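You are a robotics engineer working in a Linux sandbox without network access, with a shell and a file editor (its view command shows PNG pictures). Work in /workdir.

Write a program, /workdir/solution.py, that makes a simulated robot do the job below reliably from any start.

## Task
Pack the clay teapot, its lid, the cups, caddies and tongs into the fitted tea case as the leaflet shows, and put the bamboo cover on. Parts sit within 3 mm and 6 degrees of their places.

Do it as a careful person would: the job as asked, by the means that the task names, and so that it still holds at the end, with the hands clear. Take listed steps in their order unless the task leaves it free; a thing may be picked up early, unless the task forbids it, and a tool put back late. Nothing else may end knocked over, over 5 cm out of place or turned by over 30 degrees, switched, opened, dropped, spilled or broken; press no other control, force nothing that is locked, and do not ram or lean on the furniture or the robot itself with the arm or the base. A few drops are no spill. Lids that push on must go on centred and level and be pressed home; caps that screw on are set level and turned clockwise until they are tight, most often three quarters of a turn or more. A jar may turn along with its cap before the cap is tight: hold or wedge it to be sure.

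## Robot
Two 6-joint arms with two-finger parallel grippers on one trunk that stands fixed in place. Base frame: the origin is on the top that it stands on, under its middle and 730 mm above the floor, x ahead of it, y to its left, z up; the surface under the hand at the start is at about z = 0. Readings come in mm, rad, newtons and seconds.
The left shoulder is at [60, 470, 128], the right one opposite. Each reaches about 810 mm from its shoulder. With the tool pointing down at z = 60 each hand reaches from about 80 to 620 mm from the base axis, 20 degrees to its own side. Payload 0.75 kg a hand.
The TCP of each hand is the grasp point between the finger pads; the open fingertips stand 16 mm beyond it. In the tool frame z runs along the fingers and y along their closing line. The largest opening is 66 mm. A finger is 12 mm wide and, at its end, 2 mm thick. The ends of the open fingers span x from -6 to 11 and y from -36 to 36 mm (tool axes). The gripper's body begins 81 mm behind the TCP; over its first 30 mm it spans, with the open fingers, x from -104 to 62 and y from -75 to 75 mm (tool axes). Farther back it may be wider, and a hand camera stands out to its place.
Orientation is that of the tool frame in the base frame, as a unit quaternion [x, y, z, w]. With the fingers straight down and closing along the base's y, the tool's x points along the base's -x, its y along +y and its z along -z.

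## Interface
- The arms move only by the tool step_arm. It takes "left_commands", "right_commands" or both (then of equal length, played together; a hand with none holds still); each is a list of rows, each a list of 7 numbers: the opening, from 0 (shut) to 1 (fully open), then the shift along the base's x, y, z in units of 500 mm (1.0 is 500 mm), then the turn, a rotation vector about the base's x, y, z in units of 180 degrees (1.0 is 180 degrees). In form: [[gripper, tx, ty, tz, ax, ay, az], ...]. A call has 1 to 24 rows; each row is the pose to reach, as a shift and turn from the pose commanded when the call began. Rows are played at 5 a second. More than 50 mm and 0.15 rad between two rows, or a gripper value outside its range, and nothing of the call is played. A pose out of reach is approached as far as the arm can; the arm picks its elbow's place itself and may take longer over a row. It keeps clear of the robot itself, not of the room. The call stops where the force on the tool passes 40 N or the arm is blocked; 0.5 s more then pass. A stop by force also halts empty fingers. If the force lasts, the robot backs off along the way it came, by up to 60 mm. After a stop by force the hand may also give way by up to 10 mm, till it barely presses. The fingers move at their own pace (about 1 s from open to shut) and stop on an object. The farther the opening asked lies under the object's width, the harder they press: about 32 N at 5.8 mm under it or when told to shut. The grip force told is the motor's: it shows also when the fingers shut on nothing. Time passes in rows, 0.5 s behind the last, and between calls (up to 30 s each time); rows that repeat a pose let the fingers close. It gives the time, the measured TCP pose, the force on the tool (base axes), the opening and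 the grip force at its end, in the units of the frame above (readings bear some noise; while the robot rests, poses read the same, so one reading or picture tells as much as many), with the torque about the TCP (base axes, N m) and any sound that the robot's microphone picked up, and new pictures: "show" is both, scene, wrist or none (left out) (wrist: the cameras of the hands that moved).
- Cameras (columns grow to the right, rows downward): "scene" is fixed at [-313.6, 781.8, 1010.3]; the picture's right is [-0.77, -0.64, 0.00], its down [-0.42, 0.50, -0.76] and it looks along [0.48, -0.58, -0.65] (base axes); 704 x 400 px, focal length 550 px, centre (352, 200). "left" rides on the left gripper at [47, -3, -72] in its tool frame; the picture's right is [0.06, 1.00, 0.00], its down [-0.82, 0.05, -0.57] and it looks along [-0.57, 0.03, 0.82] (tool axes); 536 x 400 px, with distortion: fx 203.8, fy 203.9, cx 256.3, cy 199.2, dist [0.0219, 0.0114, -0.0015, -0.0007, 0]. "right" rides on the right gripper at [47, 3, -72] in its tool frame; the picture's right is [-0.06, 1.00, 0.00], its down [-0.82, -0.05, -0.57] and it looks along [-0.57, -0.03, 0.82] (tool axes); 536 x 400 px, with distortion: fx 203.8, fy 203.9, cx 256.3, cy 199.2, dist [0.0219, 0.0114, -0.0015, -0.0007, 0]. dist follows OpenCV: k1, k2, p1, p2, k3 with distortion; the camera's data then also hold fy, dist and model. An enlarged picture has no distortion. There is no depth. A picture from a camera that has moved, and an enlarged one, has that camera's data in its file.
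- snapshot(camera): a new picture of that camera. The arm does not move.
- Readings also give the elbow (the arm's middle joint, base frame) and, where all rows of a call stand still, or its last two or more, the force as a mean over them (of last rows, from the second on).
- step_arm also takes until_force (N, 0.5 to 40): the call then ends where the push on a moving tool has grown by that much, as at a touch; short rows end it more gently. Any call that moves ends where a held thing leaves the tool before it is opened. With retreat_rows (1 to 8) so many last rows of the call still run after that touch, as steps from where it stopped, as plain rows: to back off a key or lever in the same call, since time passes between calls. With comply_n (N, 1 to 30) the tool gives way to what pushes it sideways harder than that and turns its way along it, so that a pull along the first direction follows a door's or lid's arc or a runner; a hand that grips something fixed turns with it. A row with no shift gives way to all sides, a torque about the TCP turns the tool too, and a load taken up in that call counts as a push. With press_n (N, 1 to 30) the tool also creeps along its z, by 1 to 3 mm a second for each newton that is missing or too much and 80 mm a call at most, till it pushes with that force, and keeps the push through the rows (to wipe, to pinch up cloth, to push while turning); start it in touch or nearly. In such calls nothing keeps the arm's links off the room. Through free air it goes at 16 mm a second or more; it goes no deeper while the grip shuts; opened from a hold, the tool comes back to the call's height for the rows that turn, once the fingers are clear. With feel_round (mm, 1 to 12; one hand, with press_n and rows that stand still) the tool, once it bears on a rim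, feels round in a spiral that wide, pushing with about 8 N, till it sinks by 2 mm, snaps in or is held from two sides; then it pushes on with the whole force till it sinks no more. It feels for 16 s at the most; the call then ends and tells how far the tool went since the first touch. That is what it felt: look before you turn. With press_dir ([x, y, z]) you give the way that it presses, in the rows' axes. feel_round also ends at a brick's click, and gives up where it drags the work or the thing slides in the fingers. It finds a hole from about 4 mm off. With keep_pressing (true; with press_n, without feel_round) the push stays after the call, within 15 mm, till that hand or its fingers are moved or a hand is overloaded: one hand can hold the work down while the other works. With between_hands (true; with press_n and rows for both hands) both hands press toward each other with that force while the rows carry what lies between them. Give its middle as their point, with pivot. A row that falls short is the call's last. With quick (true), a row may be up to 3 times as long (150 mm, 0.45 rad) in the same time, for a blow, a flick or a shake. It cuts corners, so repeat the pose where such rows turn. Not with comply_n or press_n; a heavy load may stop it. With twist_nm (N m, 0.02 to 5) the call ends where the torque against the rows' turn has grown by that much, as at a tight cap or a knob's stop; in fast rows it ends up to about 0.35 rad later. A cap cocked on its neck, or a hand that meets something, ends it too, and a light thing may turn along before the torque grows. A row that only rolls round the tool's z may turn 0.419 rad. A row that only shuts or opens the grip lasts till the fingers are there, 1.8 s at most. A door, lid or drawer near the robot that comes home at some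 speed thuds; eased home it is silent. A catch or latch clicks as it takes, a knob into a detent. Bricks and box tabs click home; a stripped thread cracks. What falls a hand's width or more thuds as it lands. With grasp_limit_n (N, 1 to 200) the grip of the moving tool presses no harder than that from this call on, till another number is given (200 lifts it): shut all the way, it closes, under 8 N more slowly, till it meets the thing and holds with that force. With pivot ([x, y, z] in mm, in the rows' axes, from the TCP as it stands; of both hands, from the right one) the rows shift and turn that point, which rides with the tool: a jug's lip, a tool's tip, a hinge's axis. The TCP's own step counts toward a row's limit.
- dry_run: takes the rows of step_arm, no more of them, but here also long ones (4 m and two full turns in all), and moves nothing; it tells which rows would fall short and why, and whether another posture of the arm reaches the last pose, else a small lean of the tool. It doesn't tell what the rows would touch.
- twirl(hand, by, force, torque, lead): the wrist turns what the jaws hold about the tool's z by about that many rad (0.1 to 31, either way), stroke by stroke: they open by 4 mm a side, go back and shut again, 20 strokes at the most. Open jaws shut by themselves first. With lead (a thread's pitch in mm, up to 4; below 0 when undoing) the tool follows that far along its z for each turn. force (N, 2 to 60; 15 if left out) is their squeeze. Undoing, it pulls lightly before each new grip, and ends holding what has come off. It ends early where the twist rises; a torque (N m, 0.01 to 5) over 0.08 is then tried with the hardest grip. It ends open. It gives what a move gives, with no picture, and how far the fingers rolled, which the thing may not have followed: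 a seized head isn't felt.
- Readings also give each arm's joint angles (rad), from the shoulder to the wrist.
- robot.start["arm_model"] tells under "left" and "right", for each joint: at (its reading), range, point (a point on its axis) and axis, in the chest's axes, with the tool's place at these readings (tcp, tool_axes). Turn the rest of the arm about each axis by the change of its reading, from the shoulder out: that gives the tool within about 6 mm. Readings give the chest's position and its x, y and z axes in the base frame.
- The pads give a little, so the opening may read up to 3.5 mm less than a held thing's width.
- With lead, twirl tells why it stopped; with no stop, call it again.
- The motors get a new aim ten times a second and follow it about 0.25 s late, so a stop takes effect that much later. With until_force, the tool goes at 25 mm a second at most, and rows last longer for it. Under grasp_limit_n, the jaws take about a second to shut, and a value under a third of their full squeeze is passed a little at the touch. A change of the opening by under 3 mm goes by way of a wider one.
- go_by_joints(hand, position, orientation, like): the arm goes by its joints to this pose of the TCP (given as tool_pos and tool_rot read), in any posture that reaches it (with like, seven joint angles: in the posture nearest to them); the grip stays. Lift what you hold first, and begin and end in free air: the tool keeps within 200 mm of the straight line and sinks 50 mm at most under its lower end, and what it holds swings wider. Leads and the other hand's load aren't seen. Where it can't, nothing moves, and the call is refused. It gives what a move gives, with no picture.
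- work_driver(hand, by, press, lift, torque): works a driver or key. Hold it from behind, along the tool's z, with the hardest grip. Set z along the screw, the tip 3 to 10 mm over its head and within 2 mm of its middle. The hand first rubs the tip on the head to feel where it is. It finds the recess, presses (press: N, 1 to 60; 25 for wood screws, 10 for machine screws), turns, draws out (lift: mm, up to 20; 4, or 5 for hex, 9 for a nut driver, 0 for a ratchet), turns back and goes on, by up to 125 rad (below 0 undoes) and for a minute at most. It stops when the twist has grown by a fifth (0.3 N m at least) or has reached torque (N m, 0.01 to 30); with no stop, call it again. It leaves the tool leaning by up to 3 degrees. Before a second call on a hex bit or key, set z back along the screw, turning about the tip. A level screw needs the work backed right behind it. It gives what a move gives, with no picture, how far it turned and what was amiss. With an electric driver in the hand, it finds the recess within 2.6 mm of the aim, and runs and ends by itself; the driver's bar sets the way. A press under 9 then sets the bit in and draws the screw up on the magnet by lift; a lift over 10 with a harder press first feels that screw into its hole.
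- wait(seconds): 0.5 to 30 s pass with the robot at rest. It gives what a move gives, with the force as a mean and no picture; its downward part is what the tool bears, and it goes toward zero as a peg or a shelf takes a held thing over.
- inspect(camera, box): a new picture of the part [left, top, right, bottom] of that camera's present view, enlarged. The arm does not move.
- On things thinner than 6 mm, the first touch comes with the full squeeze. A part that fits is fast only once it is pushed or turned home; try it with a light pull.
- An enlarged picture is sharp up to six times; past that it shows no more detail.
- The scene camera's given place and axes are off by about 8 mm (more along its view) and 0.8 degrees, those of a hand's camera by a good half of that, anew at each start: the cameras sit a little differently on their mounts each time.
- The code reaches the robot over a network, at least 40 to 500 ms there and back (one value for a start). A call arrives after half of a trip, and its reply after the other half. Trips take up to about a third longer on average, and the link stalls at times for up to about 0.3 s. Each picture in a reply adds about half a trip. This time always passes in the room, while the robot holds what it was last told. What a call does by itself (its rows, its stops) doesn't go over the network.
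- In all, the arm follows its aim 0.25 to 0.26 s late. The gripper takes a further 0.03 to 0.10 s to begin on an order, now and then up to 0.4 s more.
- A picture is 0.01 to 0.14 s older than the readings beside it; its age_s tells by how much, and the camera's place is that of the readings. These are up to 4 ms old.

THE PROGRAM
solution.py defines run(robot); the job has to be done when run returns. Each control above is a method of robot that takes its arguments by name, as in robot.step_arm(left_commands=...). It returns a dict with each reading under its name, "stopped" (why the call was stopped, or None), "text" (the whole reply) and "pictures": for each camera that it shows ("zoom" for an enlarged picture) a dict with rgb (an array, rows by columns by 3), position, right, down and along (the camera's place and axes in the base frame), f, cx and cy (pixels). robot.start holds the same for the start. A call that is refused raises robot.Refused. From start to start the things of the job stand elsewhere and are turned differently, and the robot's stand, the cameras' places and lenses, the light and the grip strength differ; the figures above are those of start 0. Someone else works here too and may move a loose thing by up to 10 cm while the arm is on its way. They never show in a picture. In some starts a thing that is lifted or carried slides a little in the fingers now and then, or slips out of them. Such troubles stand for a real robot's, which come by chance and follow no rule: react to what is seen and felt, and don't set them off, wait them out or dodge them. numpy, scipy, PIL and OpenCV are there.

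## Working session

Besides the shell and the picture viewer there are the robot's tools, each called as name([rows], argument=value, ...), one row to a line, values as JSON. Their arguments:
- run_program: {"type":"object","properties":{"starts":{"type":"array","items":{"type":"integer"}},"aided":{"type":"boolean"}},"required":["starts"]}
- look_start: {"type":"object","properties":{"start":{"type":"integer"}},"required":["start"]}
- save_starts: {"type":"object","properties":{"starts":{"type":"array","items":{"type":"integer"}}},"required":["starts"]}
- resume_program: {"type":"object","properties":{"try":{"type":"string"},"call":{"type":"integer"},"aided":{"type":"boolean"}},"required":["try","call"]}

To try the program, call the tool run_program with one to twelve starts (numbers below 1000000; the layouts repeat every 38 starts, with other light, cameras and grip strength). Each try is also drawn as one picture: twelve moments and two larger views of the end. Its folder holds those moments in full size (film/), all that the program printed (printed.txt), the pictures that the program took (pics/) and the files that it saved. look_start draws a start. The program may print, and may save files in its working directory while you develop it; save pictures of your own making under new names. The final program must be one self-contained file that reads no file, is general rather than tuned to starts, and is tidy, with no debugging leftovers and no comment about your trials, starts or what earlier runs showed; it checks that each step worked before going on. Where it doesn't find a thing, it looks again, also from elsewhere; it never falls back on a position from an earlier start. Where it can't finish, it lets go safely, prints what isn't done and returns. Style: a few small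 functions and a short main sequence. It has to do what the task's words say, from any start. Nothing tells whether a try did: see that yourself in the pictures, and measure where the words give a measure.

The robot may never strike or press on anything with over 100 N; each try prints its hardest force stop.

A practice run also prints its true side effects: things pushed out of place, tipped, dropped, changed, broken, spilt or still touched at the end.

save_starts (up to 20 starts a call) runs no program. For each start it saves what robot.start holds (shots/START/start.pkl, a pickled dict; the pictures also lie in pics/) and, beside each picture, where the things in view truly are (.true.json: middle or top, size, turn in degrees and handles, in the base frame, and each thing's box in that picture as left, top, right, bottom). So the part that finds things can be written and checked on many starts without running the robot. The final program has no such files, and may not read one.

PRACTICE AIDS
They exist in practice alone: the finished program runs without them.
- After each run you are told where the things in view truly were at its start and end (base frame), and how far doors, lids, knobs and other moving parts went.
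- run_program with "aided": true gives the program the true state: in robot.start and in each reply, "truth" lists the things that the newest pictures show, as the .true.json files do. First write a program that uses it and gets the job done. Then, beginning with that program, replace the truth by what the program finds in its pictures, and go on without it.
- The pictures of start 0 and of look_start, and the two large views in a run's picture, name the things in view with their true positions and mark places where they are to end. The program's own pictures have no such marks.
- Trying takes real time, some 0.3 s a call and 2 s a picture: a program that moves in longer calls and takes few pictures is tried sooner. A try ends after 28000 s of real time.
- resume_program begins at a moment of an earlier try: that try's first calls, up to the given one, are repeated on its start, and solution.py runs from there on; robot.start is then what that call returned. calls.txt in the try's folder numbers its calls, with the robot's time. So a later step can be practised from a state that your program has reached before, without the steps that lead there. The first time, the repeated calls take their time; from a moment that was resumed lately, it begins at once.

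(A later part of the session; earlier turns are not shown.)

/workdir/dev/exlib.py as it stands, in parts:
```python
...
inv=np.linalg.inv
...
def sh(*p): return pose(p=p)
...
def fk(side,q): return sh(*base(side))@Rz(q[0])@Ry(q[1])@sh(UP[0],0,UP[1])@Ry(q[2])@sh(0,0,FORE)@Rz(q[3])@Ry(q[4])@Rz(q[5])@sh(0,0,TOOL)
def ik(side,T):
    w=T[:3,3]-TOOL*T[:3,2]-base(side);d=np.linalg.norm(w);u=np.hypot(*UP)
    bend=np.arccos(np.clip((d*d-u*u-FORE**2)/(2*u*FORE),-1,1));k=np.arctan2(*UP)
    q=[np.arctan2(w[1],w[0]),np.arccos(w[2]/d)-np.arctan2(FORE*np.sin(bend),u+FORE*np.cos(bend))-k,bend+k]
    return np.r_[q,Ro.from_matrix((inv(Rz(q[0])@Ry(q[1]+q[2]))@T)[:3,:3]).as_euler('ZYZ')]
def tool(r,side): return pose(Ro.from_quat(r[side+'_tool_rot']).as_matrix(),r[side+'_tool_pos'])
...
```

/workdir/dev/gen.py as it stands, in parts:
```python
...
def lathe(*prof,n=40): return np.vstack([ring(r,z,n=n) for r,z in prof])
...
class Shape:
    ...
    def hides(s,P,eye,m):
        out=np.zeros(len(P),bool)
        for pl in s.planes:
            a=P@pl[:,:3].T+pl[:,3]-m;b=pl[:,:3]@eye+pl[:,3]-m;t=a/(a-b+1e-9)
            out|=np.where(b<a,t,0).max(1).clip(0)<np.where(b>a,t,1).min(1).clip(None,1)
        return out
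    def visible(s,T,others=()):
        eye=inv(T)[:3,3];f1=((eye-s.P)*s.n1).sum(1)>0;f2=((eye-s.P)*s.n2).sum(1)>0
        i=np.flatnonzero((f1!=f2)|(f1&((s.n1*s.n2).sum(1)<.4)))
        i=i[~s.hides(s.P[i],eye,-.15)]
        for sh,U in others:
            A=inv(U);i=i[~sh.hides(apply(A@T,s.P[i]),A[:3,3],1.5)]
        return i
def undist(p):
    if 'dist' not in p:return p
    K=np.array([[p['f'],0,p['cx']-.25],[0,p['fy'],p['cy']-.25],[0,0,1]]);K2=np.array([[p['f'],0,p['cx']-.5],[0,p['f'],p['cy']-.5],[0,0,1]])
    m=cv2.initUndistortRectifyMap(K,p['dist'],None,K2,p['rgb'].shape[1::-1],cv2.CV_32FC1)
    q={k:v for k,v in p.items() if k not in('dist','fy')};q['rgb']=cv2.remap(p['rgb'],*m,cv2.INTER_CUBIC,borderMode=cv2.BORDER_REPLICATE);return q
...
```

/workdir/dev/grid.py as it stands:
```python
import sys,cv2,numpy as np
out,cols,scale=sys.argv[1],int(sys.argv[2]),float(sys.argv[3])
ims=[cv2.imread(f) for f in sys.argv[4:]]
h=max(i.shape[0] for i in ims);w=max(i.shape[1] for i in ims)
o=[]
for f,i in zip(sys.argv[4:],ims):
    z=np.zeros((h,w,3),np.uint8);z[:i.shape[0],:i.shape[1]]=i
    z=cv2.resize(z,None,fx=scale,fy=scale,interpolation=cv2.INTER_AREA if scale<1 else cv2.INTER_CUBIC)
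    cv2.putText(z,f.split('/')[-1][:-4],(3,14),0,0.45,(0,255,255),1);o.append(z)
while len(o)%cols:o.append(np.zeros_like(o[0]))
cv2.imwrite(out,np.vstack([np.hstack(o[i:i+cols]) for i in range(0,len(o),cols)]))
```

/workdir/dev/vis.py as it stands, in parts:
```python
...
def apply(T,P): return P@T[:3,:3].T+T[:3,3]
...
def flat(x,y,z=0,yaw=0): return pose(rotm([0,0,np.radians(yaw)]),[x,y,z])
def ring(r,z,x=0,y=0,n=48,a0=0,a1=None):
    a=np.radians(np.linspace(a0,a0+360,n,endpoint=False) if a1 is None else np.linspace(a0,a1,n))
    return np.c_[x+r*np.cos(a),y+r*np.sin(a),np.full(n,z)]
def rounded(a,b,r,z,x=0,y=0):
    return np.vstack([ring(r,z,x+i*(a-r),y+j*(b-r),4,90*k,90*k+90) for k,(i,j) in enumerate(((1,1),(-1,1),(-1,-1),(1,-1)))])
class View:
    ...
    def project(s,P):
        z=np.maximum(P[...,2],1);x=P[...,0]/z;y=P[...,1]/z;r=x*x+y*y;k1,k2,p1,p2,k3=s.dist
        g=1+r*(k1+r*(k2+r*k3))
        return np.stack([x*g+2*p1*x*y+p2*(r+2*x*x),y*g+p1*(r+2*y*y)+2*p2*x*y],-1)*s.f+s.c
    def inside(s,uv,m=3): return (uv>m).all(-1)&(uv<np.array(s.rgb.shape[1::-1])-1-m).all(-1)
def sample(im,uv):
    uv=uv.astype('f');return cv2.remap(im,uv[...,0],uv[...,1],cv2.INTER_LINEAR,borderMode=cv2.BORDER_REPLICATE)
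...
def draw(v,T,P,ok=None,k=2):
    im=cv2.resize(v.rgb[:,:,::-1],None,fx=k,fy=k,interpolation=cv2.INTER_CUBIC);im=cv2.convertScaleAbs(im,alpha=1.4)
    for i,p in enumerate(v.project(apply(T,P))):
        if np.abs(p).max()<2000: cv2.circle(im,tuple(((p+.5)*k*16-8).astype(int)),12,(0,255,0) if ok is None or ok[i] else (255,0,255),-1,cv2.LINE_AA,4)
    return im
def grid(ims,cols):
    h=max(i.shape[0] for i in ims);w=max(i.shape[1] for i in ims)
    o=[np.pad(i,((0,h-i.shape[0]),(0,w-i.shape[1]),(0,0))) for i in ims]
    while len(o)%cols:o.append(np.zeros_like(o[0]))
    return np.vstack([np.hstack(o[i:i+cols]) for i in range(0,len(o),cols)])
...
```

View /workdir/start0/pics/000_scene.png

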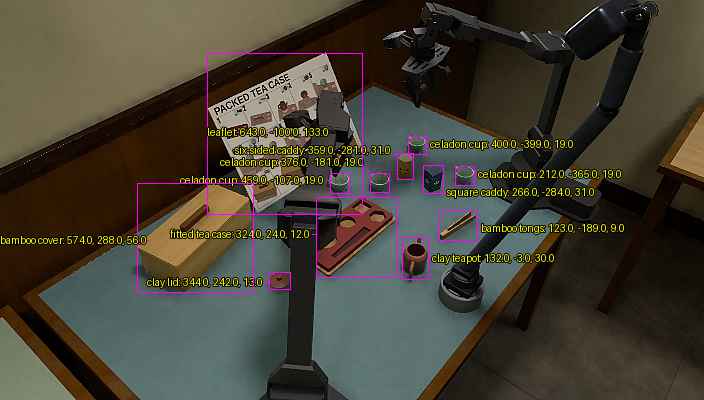

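View /workdir/dev/lay.png

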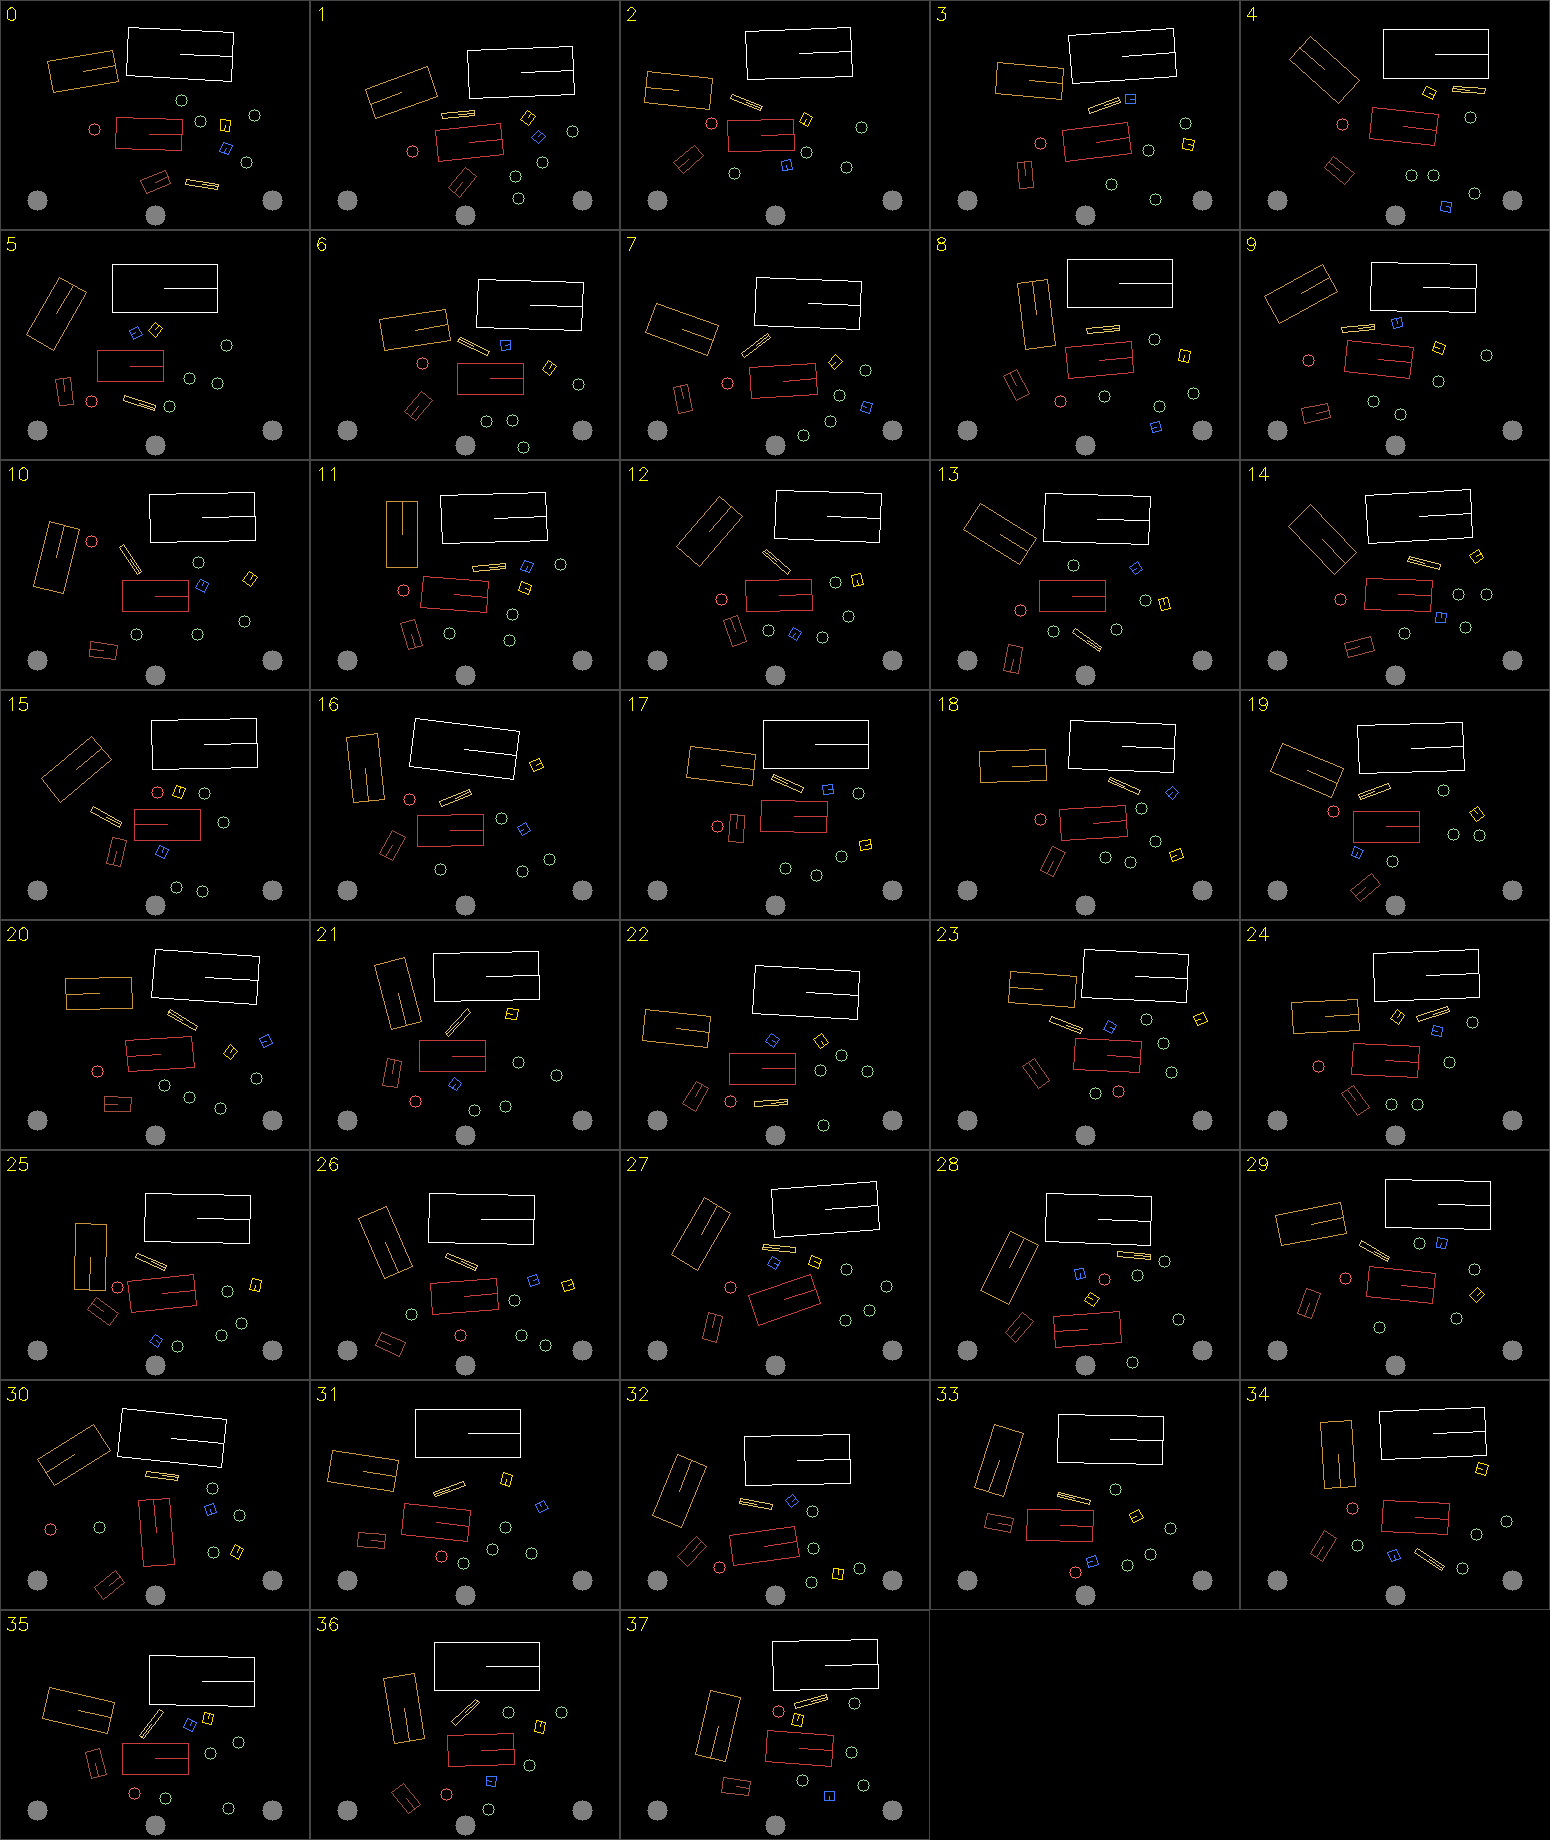

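```bash
cd /workdir && cat dev/kin.py; cat dev/an7.py | head -120; ls runs/007_start6 runs/007_start6/pics | head -40
```

```text
import numpy as np
from scipy.spatial.transform import Rotation as Ro
def pose(R=np.eye(3),p=(0,0,0)):
    T=np.eye(4);T[:3,:3]=R;T[:3,3]=p;return T
def rotm(v): return Ro.from_rotvec(v).as_matrix()
class Kin:
    def __init__(s,start,side):
        m=start['arm_model'][side];k=[0,1,3,4,5,6];s.k=k
        s.at=np.array(m['at'])[k];s.rng=np.array(m['range'])[k];s.pt=np.array(m['point'])[k]+[0,0,128];s.ax=np.array(m['axis'])[k]
        s.ax/=np.linalg.norm(s.ax,axis=1)[:,None]
        s.T0=pose(Ro.from_matrix(np.array(m['tool_axes']).T).as_matrix(),np.array(m['tcp'])+[0,0,128])
    def fk(s,q,full=False):
        T=np.eye(4);A=[];P=[]
        for a,p,d in zip(s.ax,s.pt,q-s.at):
            A.append(T[:3,:3]@a);P.append(T[:3,:3]@p+T[:3,3])
            R=rotm(a*d);T=T@pose(R,p-R@p)
        T=T@s.T0
        if not full: return T
        A=np.array(A);P=np.array(P)
        return T,np.vstack([np.cross(A,T[:3,3]-P).T,A.T]),A,P
    def ik(s,G,q):
        q=q.copy()
        for i in range(60):
            T,J,_,_=s.fk(q,True)
            e=np.r_[G[:3,3]-T[:3,3],200*Ro.from_matrix(G[:3,:3]@T[:3,:3].T).as_rotvec()]
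            if np.linalg.norm(e)<1e-3:break
            J=J.copy();J[3:]*=200
            d=np.linalg.solve(J.T@J+10*np.eye(6),J.T@e);q+=d*min(1,0.3/np.abs(d).max())
            q=np.clip(q,*s.rng.T)
        return q
def tool(r,side): return pose(Ro.from_quat(r[side+'_tool_rot']).as_matrix(),r[side+'_tool_pos'])
def joints(r,side): return np.array(r[side+'_joint angles'])[[0,1,3,4,5,6]]
import pickle,sys,glob;from gen import *
from scipy.optimize import least_squares
np.set_printoptions(precision=2,suppress=True,linewidth=200)
g,obs=pickle.load(open('caseobs.pkl','rb'));CAL={}
for c in sorted({(o['run'],o['cam']) for o in obs if o['cam']!='scene'}):
    O=[o for o in obs if (o['run'],o['cam'])==c];side=c[1]
    for o in O:
        v=o['v'];v.f,v.c,v.dist=o['f0'],o['c0']+.25,o['d0'];o['T']=fit_case(v,o['T'],g,((2,0),(1.5,0)))[0];o['T'][:3,3]*=1.002
    Q=[X.ik(side,tool(o['r'],side)) for o in O];M=inv(tool(O[0]['r'],side))@O[0]['v'].T
    def res(x):
        r=[]
        for o,q in zip(O,Q):
            A=X.fk(side,q+x[:6])@twist(x[6:12]);B=o['W']@flat(x[12],x[13],0,x[14])@inv(o['T'])@inv(M)
            r.append(np.r_[(B-A)[:3,3],np.degrees(untwist(B@inv(A))[3:])])
        return np.r_[(np.array(r)/[.3,.3,.3,.1,.1,.1]).ravel(),x/([.07]*6+[5]*3+[.009]*3+[.3]*3)]
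    x=least_squares(res,np.zeros(15)).x;CAL[c]=(x[:6],twist(x[6:12])@M,M)
pickle.dump(CAL,open('cal.pkl','wb'))
O=[]
for d in sorted(glob.glob('../runs/007_*')):
    for l in pickle.load(open(d+'/log.pkl','rb'))['log']:
        if l['kind']=='pic' and l['tag']=='fingerz':
            w=l['r'][l['side']+'_grip_width']
            if w>10:O.append(dict(v=View(l['pic']),T0=inv(CAL[d,l['cam']][1]),arg=(round(w),),c=(d,l['cam'])));O[-1]['T']=O[-1]['T0']
g=tune(fingers,FG,['X1'],O,[.5,.5,.5,.1,.1,.1],5,(16,10,6))
g=tune(fingers,g,['X1'],O,[1,1,1,.1,.1,.1],5,(8,4,2))
g=tune(fingers,g,['X1'],O,[1,1,1,.1,.1,.1],5,(3,2))
for o in O:print(o['c'],o['arg'],untwist(inv(o['T0'])@o['T'])[:3],np.median(abs(o['r'][5])).round(2))
cv2.imwrite('a.png',grid([draw(o['v'],o['T'],o['sh'].P[o['r'][1]],o['r'][2],1) for o in O[:6]],3))
runs/007_start6:
calls.txt
film
film.png
log.pkl
pics
printed.txt
solution.py

runs/007_start6/pics:
000_left.json
000_left.png
000_right.json
000_right.png
000_scene.json
000_scene.png
006_scene.json
006_scene.png
007_zoom.json
007_zoom.png
008_zoom.json
008_zoom.png
009_zoom.json
009_zoom.png
010_zoom.json
010_zoom.png
011_zoom.json
011_zoom.png
012_zoom.json
012_zoom.png
013_zoom.json
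013_zoom.png
014_zoom.json
014_zoom.png
015_zoom.json
015_zoom.png
016_zoom.json
016_zoom.png
017_zoom.json
017_zoom.png
```

```bash
cd /workdir/dev && cat > an9.py <<'E'
import pickle,glob,cv2,numpy as np
from vis import grid
ims=[]
for d in sorted(glob.glob('../runs/007_*')):
    L=[l for l in pickle.load(open(d+'/log.pkl','rb'))['log'] if l['kind']=='pic' and l['tag'].startswith('high')]
    for l in (L[0],L[-1]): ims.append(l['pic']['rgb'][:,:,::-1])
cv2.imwrite('a.png',grid(ims,3))
E
python3 an9.py
```

```text
(no output)
```

View /workdir/dev/a.png

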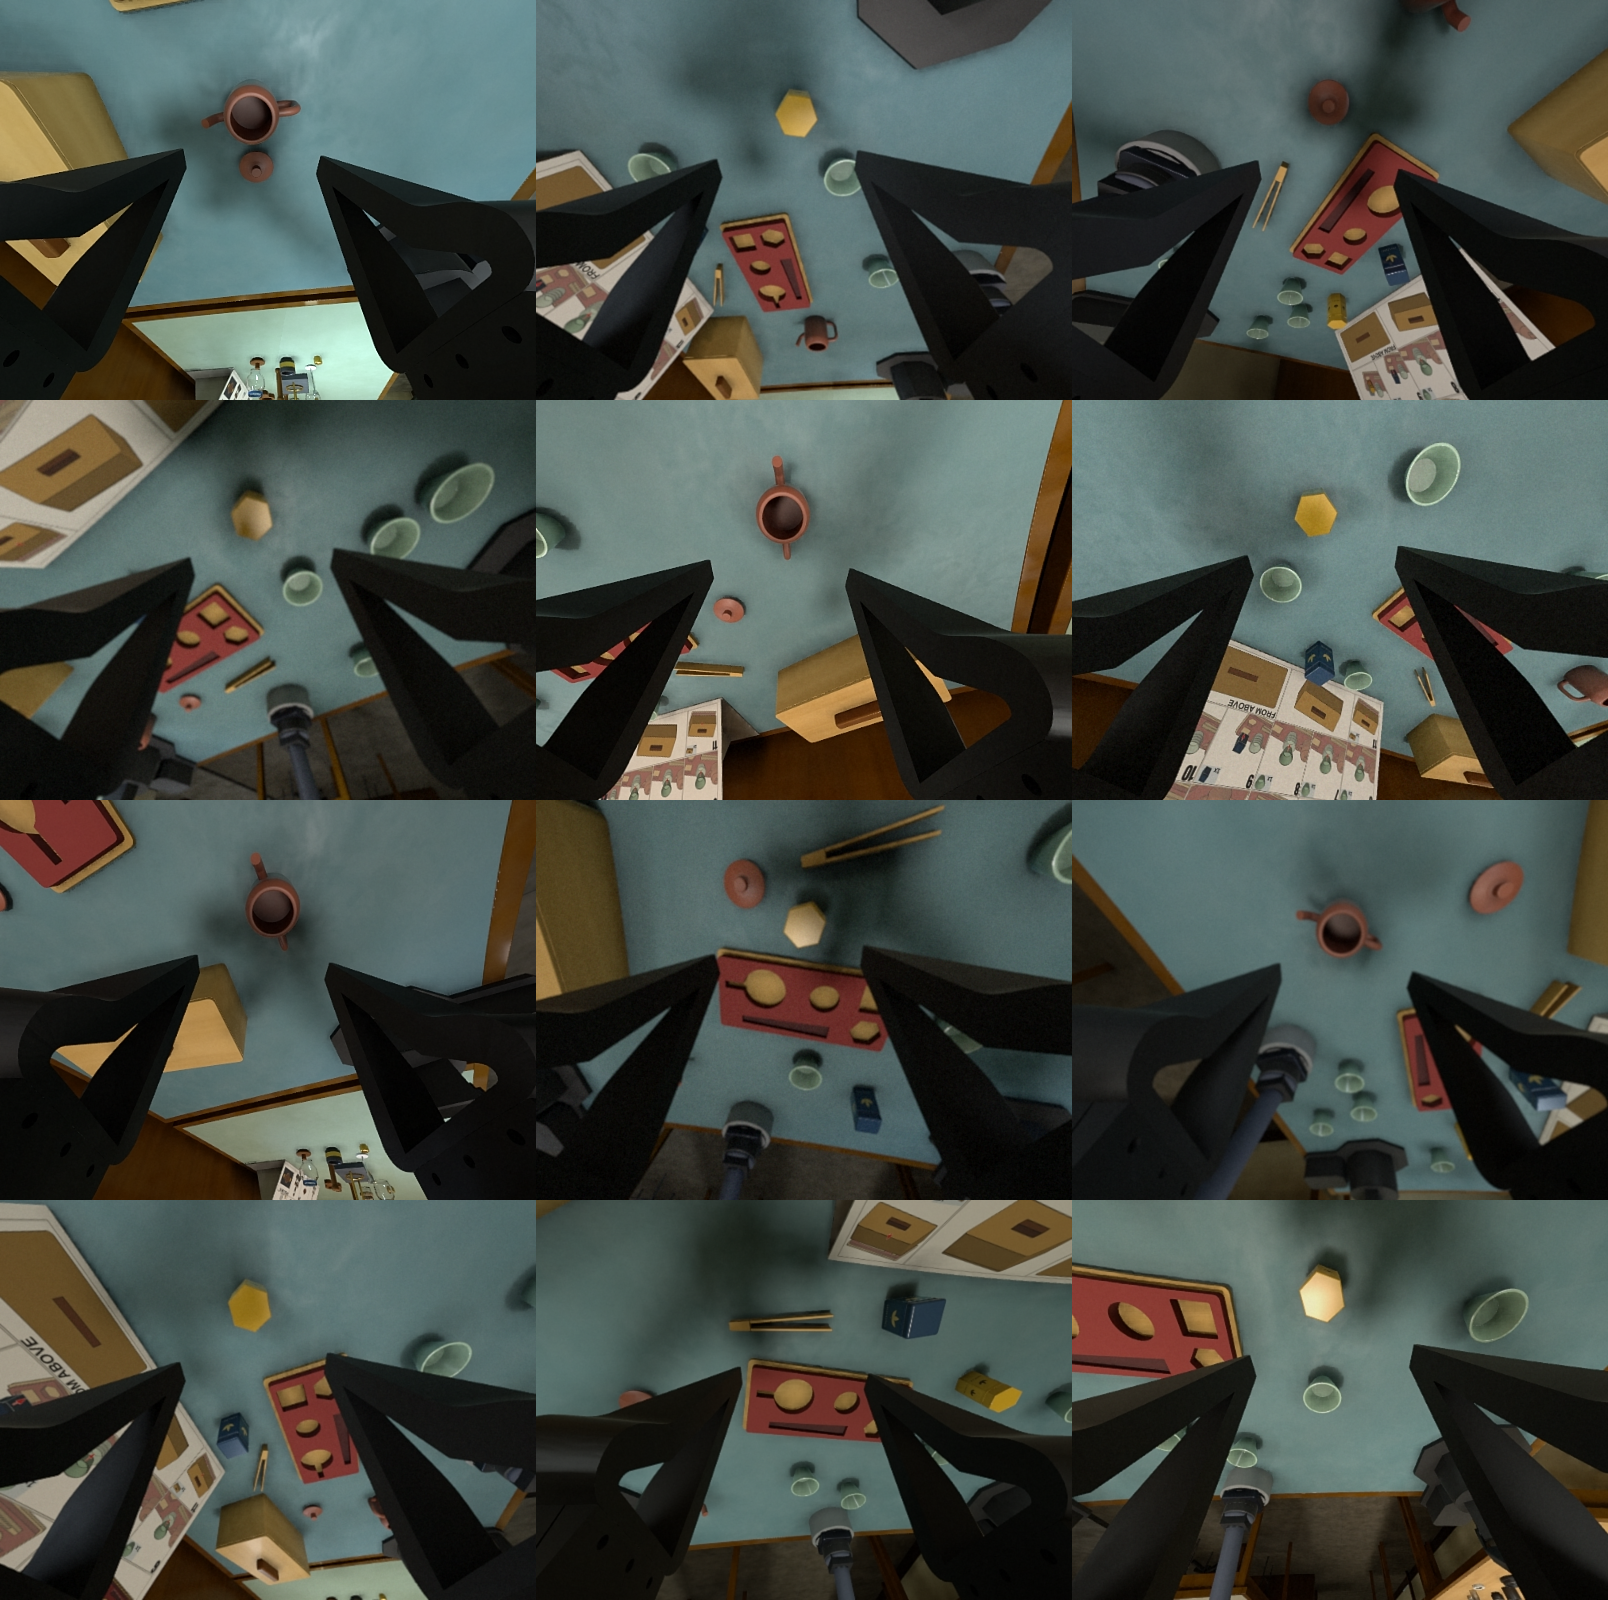

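```bash
cd /workdir/dev && df -h . | tail -1; du -sh ../runs; cat an8.py | head -40; python3 - <<'E'
import pickle
from gen import *
s=pickle.load(open('shapes.pkl','rb'))
print(type(s))
for k,v in s.items():
    print(k,type(v),len(v), v[0] if isinstance(v[0],dict) else '', len(v[1]), v[1][0].keys() if isinstance(v[1][0],dict) else type(v[1][0]))
E
cat ../runs/007_start6/calls.txt | head -12; cat ../runs/007_start6/pics/006_scene.json; python3 -c "import matplotlib; print(matplotlib.__version__)"
```

```text
/dev/vda        252G  2.9G   79G   4% /
673M	../runs
import pickle,sys,glob;from gen import *
np.set_printoptions(precision=2,suppress=True,linewidth=200)
CAL=pickle.load(open('cal.pkl','rb'))
O=[]
for d in sorted(glob.glob('../runs/007_*')):
    for l in pickle.load(open(d+'/log.pkl','rb'))['log']:
        if l['kind']=='pic' and l['tag']=='fingerz':
            w=l['r'][l['side']+'_grip_width']
            if w>10:O.append(dict(v=View(l['pic']),T0=inv(CAL[d,l['cam']][1]),arg=(round(w),),c=(d,l['cam'])));O[-1]['T']=O[-1]['T0']
g=dict(x1=9,x0=-2,z=16,dz=0,t=2,X1=17,X0=-8,d=2,T=20,o=0)
g=tune(fingers,g,[],O,[.5,.5,.5,.1,.1,.1],5,(8,5))
for k in range(3):g=tune(fingers,g,[],O,[1.5,1.5,1.5,.1,.1,.1],4,(3,2))
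for c in sorted({o['c'] for o in O}):print(c,*[untwist(inv(o['T0'])@o['T'])[:3] for o in O if o['c']==c])
FG=g
OB=pickle.load(open('objobs.pkl','rb'));ims=[];GG={};ALL={}
F=Shape(*fingers({**FG},66))
big=fingers(FG,66)[0];F=Shape([np.r_[f[:4],f[:4]+2.2*(f[4:]-f[:4])] for f in big])
for name,(build,g,fixed) in MOD.items():
    O=[]
    for o in OB:
        if o['name']!=name:continue
        o['v']=View(undist(o['pic']))
        if o['cam']!='scene':
            dq,M,_=CAL[o['run'],o['cam']];o['others']=[(F,inv(M))]
            if o['T'] is None:o['T']=inv(X.fk(o['cam'],X.ik(o['cam'],tool(o['r'],o['cam']))+dq)@M)@o['W']
        elif o['T'] is None:continue
        else:o['sig']=[3,3,1,.3,.3,1]
        o['T0']=o['T'];k=o['v'].f[0]/np.linalg.norm(o['T'][:3,3])
        r=gfit(o['v'],Shape(*build(g)),o['T'],np.array([3,3,1,.3,.3,1]),(4*k,3*k,2*k,max(2,k)),o.get('others',()))
        if r is None or (abs(r[5])<max(1,k*.7)).sum()<.45*len(r[1]):continue
        o['T']=r[0];O.append(o)
    print(name);
    for k in range(2):g=tune(build,g,fixed,O,[2,2,1,.3,.3,1],3,(3,2))
    GG[name]=g;d=np.array([untwist(inv(o['T0'])@o['T']) for o in O if o['cam']!='scene']);d[:,3:]*=57.3;print('  dev',d.mean(0),d.std(0))
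    ALL[name]=[{k:o[k] for k in('run','i','cam','tag','pic','T','T0')} for o in O]
    O.sort(key=lambda o:-o['v'].f[0]/np.linalg.norm(o['T'][:3,3])*(o['cam']!='scene')*o['r'][2].sum())
    ims+=[cv2.resize(draw(o['v'],o['T'],o['sh'].P[o['r'][1]],o['r'][2],1),None,fx=.75,fy=.75,interpolation=cv2.INTER_AREA) for o in O[:2]]
cv2.imwrite('a.png',grid(ims,4));pickle.dump((GG,ALL),open('shapes.pkl','wb'))
<class 'tuple'>
1 0.8 s go_by_joints
2 4.5 s step_arm
3 5.3 s go_by_joints
4 7.9 s step_arm
5 8.1 s snapshot
6 8.3 s inspect
7 8.4 s inspect
8 8.6 s inspect
9 8.8 s inspect
10 9.0 s inspect
11 9.2 s inspect
12 9.4 s inspect
{"position": [-316.8, 467.4, 691.3], "right": [-0.7409, -0.6717, 0.0], "down": [-0.4162, 0.4591, -0.7849], "along": [0.5272, -0.5815, -0.6196], "f": 544.8, "cx": 352.0, "cy": 200.0, "age_s": 0.064}Traceback (most recent call last):
  File "<stdin>", line 5, in <module>
AttributeError: 'tuple' object has no attribute 'items'
Traceback (most recent call last):
  File "<string>", line 1, in <module>
    import matplotlib; print(matplotlib.__version__)
    ^^^^^^^^^^^^^^^^^
ModuleNotFoundError: No module named 'matplotlib'
```

```bash
cd /workdir && python3 dev/grid.py dev/a.png 3 0.75 shots/{3,8,12,19,25,31}/pics/000_scene.png
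```

```text
(no output)
```

View /workdir/dev/a.png

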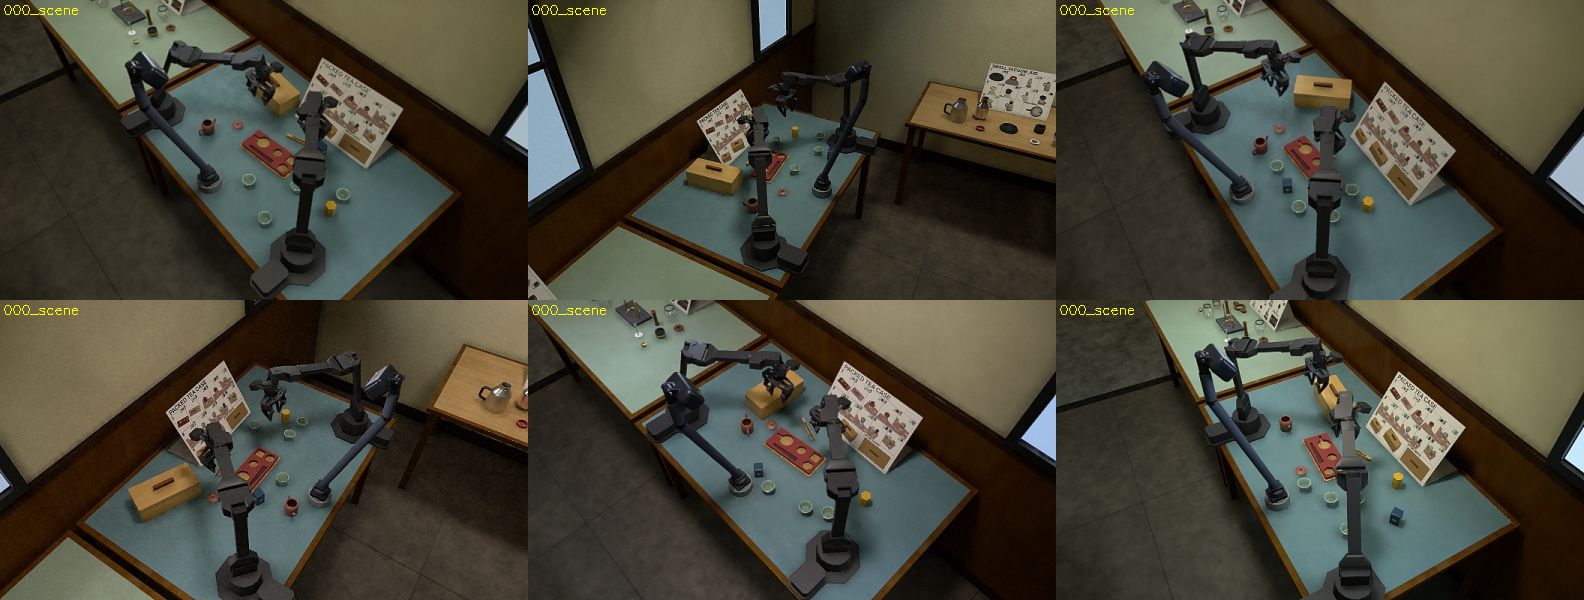

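```bash
cd /workdir/dev && cat > an10.py <<'E'
import pickle,glob;from gen import *
CAL=pickle.load(open('cal.pkl','rb'));V=[]
for d in sorted(glob.glob('../runs/007_*')):
    D=pickle.load(open(d+'/log.pkl','rb'))
    for l in D['log']:
        if l['kind']=='pic' and l['cam']!='scene' and l['box'] is None:
            dq,M,M0=CAL[d,l['cam']];q=X.ik(l['cam'],tool(l['r'],l['cam']))
            V.append(dict(run=d,cam=l['cam'],tag=l['tag'],pic=undist(l['pic']),q=q,T=X.fk(l['cam'],q+dq)@M,M=M,M0=M0,w=l['r'][l['cam']+'_grip_width'],truth=l['truth'],all=D['start']['truth']))
pickle.dump(V,open('wide.pkl','wb'));print(len(V))
GG,ALL=pickle.load(open('shapes.pkl','rb'))
for k,g in GG.items():print(k,{a:round(float(b),2) for a,b in g.items()})
print(pickle.load(open('caseobs.pkl','rb'))[0])
print([t for t in V[0]['all'] if t['name']=='leaflet'])
E
python3 an10.py
cat > an11.py <<'E'
import pickle,glob;from gen import *
V=pickle.load(open('wide.pkl','rb'))
post=Shape([lathe((50,0),(50,36),n=24),np.r_[ring(36,36,n=16),ring(30,110,-25,n=16)],np.r_[ring(20,110,-25,n=16),ring(20,450,-140,n=16)]])
sho=Shape([lathe((110,0),(110,18),n=24),lathe((62,0),(62,75),n=24),lathe((60,0),(60,150),n=24)])
leaf=Shape([np.array([[x,y,z] for x in(-210,210) for y,z in((-96,0),(96,0),(30,265))])])
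ims=[]
def best(P,n,lo=0):
    s=[]
    for o in V:
        v=View(o['pic']) if 0 else None
        p=apply(inv(o['T']),np.array([P(o)]))[0];uv=p[:2]/p[2]*204+[256,200]
        if p[2]>lo and abs(uv[0]-262)<(200 if uv[1]<130 else 40) and 40<uv[1]<330:s.append((np.linalg.norm(p),id(o),o))
    s.sort();return [x[2] for x in s[::max(1,len(s)//(2*n))][:n]]
def dr(o,sh,W):
    v=View(o['pic']);T=inv(o['T'])@W;ims.append(draw(v,T,sh.P[sh.visible(T)],None,1))
for o in best(lambda o:[0,0,60],3):dr(o,post,np.eye(4))
for o in best(lambda o:[60,-470,60],3):dr(o,sho,flat(60,-470))
lf=lambda o:[t for t in o['all'] if t['name']=='leaflet'][0]
for o in best(lambda o:lf(o)['centre']+np.array([-60,0,-60]),6):dr(o,leaf,flat(*lf(o)['centre'][:2],0,lf(o)['yaw']))
cv2.imwrite('a.png',grid(ims,3))
E
python3 an11.py
```

```text
279
clay teapot {'r0': 27.5, 'r': 28.86, 'z0': 2.0, 'z1': 48.83, 'r2': 25.37, 'z2': 59.0, 'r3': 24.39, 'h': 60.0, 'hr': 4.15, 'ha': 10.07, 'hb': 46.26, 'hx': -48.04, 'sr': 4.79, 's0': 29.82, 's1x': 40.01, 's1z': 37.46, 's2x': 48.05, 's2z': 54.25, 'ri': 20.85, 'zi': 59.9}
clay lid {'r': 24.56, 'z0': 7.75, 'z1': 8.89, 'z2': 13.47, 'k0': 6.19, 'k1': 7.03, 'h': 26.0}
celadon cup {'r0': 14.9, 'r': 27.25, 'h': 38.0, 'ri': 24.67}
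square caddy {'a': 18.82, 'r': 2.87, 'h': 62.0, 'e': 1.36, 'eb': 1.11}
six-sided caddy {'r0': 21.96, 'r': 21.91, 'h': 62.0, 'e': 0.4}
bamboo tongs {'j': -42.58, 'w0': 4.83, 'w1': 9.88, 't': 2.76}
bamboo cover {'a': 132.0, 'b': 61.93, 'r': 7.47, 'h': 90.65, 'e': 0.5, 'ha': 40.41, 'hb': 7.2, 'H': 110.06}
{'a': 125.5, 'b': np.float64(55.625408237935964), 'cr': np.float64(5.283859672963054), 'px': np.float64(-59.854853685684006), 'py': np.float64(16.980322809831456), 'pr': np.float64(30.091782686433262), 'sx': np.float64(-115.72024000034953), 'sw': np.float64(5.726559065601086), 'cx': np.float64(24.929274162898523), 'cy': np.float64(16.970066490392867), 'r': np.float64(20.70211020308393), 'qx': np.float64(93.78741002105409), 'qy': np.float64(26.950044199550042), 'qa': np.float64(20.089080530665896), 'hx': np.float64(93.77339217926243), 'hy': np.float64(-26.919636696196026), 'hr': np.float64(23.231362497876002), 't0': np.float64(-90.95303973146105), 't1': np.float64(41.02705837465182), 'ty': np.float64(-36.89770146586123), 'w0': np.float64(6.065417968252475), 'w1': np.float64(11.172435876850539)}
[{'name': 'leaflet', 'centre': [641.0, -163.0, 133.0], 'size': [420.0, 193.0, 265.0], 'yaw': -90.0, 'tilt': 0, 'foot_top_z': [0.0, 265.0]}]
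```

View /workdir/dev/a.png

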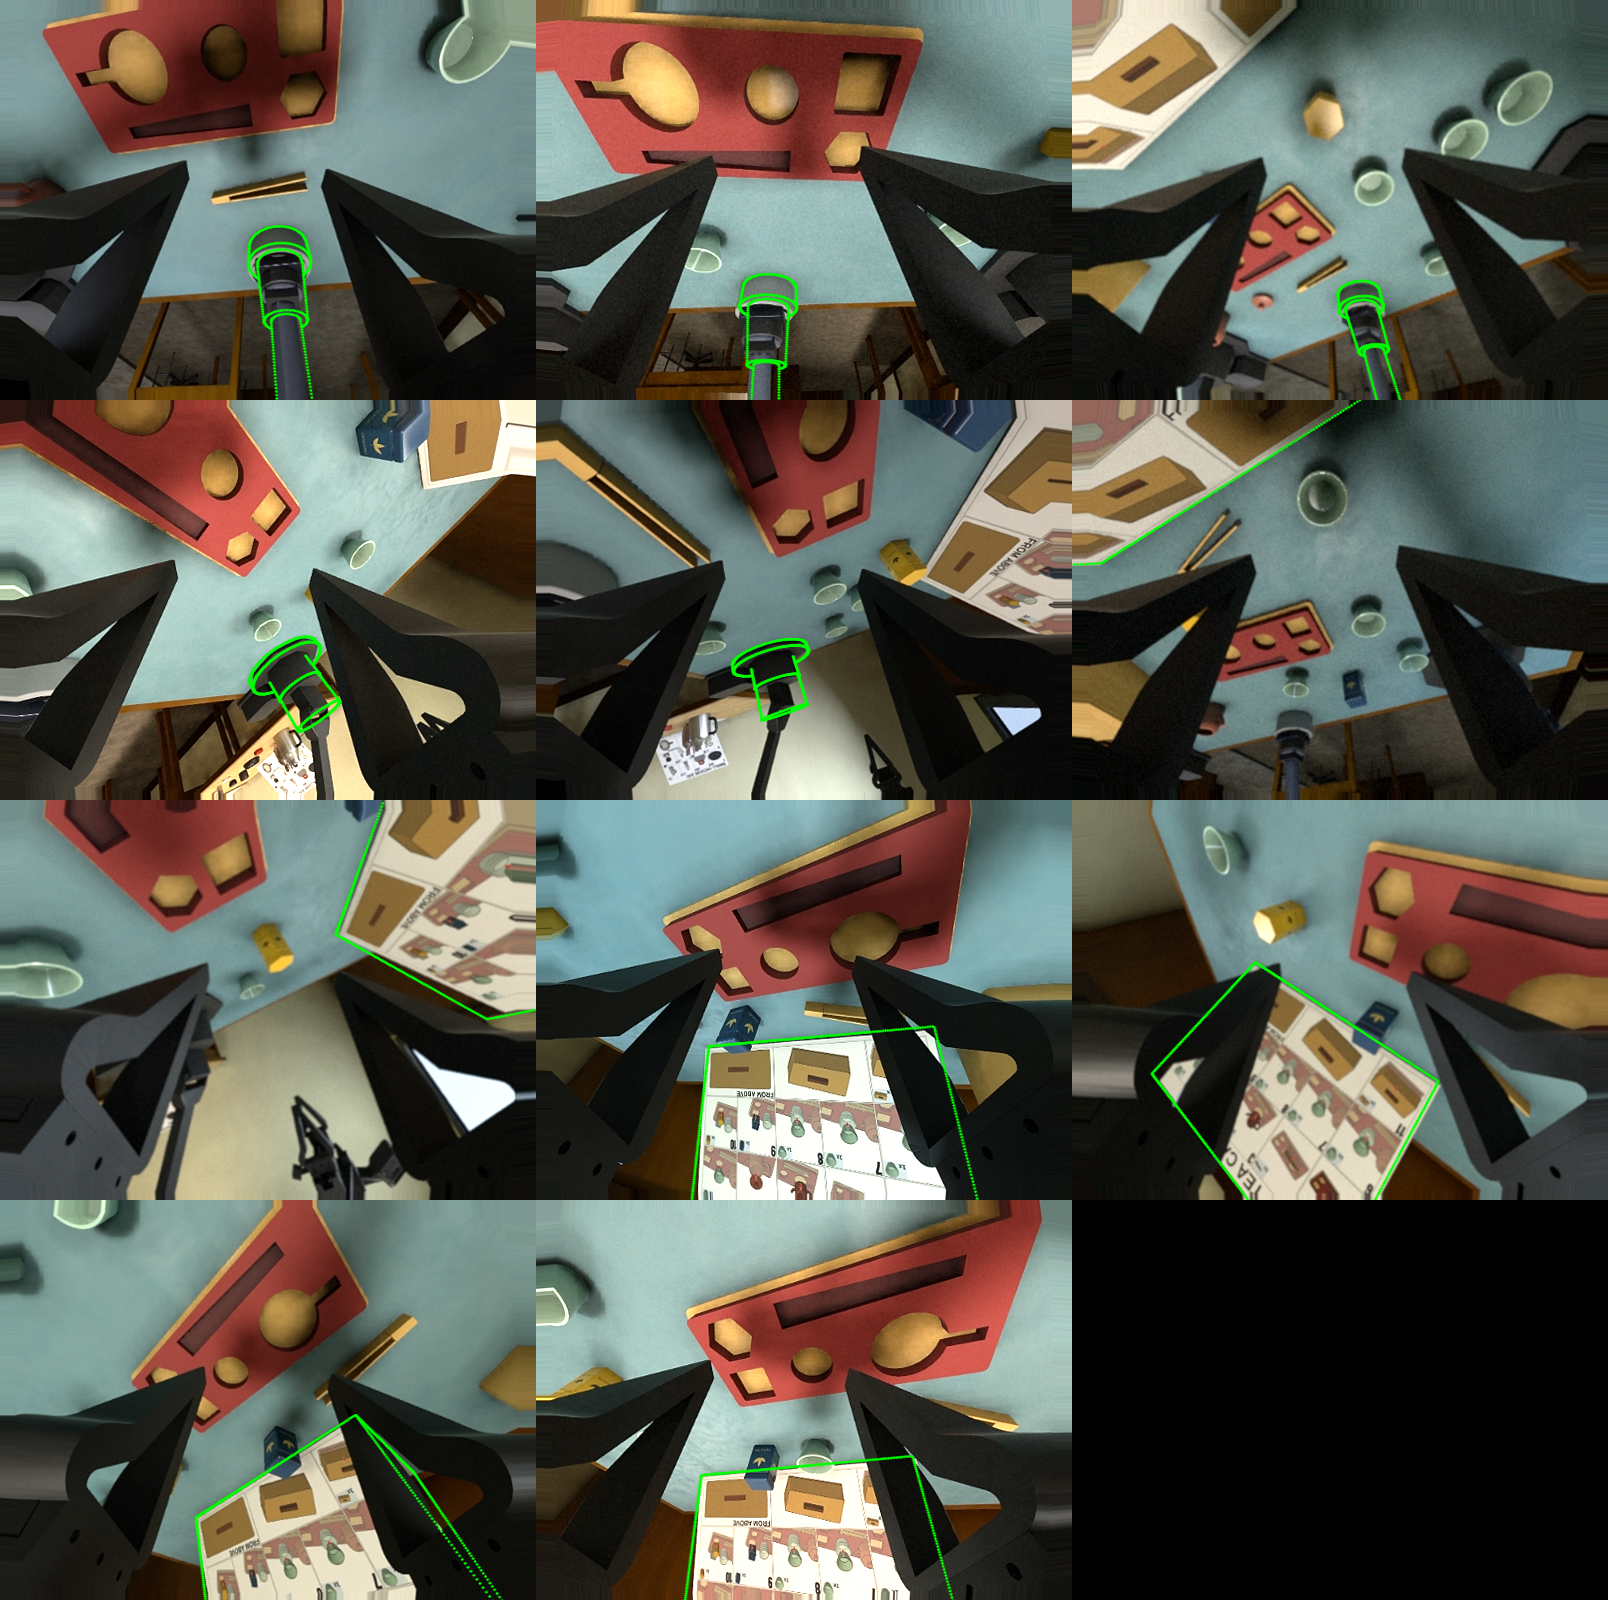

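```bash
cd /workdir/dev && cat > an12.py <<'E'
import pickle,glob;from gen import *
V=pickle.load(open('wide.pkl','rb'))
def fing(w):
    sec=[(15.5,-1,10.5,0,2),(-15,-8.7,17.4,2,21),(-35,-15,23,4,40),(-70,-24,26,6,45)]
    S=[np.array([[x,w/2+y,z] for x in(x0,x1) for y in(y0,y1)]) for z,x0,x1,y0,y1 in sec]
    return Shape([np.r_[a,b]*[1,k,1] for a,b in zip(S,S[1:]) for k in(1,-1)],step=1)
ims=[]
for o in [o for o in V if o['tag']=='finger'][:48:5][:9]:
    sh=fing(o['w']);T=inv(o['M']);v=View(o['pic']);v.rgb=(255*(v.rgb/255)**.6*.75).astype(np.uint8)
    i=sh.visible(T);i=i[apply(T,sh.P[i])[:,2]>5];ims.append(draw(v,T,sh.P[i],None,1))
cv2.imwrite('a.png',grid(ims,3))
GG,ALL=pickle.load(open('shapes.pkl','rb'))
pts={'clay teapot':np.r_[ring(23,60,n=16),ring(27,54,n=16)],'clay lid':ring(18,11,n=24),'celadon cup':np.r_[ring(26,38,n=16),ring(22,30,n=16)],'square caddy':ring(14,62,n=24),'six-sided caddy':ring(14,62,n=24),'bamboo tongs':ring(3,18,-55,n=24),'bamboo cover':rounded(110,45,10,91)}
col={'clay teapot':(60,80,200),'clay lid':(100,100,255),'celadon cup':(100,255,100),'square caddy':(255,120,60),'six-sided caddy':(0,255,255),'bamboo tongs':(255,255,255),'bamboo cover':(60,150,200),'case':(255,0,255),'table':(160,160,0),'paper':(128,128,128)}
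im=np.zeros((700,1600,3),np.uint8)
def plot(C,c):
    L=np.log(C+4)
    for l in L:
        cv2.circle(im,(int(350+350*(l[0]-l[1])),int(250-300*(l[2]-l[1]))),0,c,-1)
        cv2.circle(im,(int(1150+300*(l[0]-l[1])),int(700-230*(l.max()-2.6))),0,c,-1)
for x in np.arange(-1,1.3,.25):cv2.line(im,(int(350+350*x),0),(int(350+350*x),700),(50,50,50) if x else (90,90,90));cv2.putText(im,str(x),(int(350+350*x),690),0,.4,(200,200,200))
for y in np.arange(-1.25,.8,.25):cv2.line(im,(0,int(250-300*y)),(800,int(250-300*y)),(50,50,50) if y else (90,90,90));cv2.putText(im,str(y),(5,int(250-300*y)),0,.4,(200,200,200))
for y in(16,32,64,128,250):cv2.putText(im,str(y),(850,int(700-230*(np.log(y+4)-2.6))),0,.4,(200,200,200))
F=fing(66);rng=np.random.default_rng(0)
for o in V:
    if o['w']<60:continue
    v=View(o['pic']);
    def get(P):
        Pc=apply(inv(o['T']),P);uv=v.project(Pc);ok=v.inside(uv,20)&(Pc[:,2]>20)&~F.hides(apply(o['M'],Pc),o['M'][:3,3],2)
        return sample(v.im,uv[None])[0][ok]
    P=np.c_[rng.uniform(80,420,40),rng.uniform(-340,340,40),np.zeros(40)]
    for t in o['all']:P=P[np.hypot(*(P-t['centre'])[:,:2].T)>t['size'][0]/2+80]
    if len(P):plot(get(P),col['table'])
    for t in o['all']:
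        W=flat(*t['centre'][:2],0,t['yaw'])
        if 'case' in t['name']:plot(get(apply(W,np.array([[x,y,24] for x in(-10,58) for y in(-10,10,30)]))),col['case'])
        if 'leaf' in t['name']:plot(get(apply(W,np.array([[x,-93,6] for x in range(-200,200,50)]))),col['paper'])
for n,O in ALL.items():
    for o in O:
        if o['cam']=='scene':continue
        v=View(undist(o['pic']));uv=v.project(apply(o['T'],pts[n]));plot(sample(v.im,uv[None])[0][v.inside(uv)],col[n])
cv2.imwrite('b.png',im)
E
python3 an12.py
```

```text
(no output)
```

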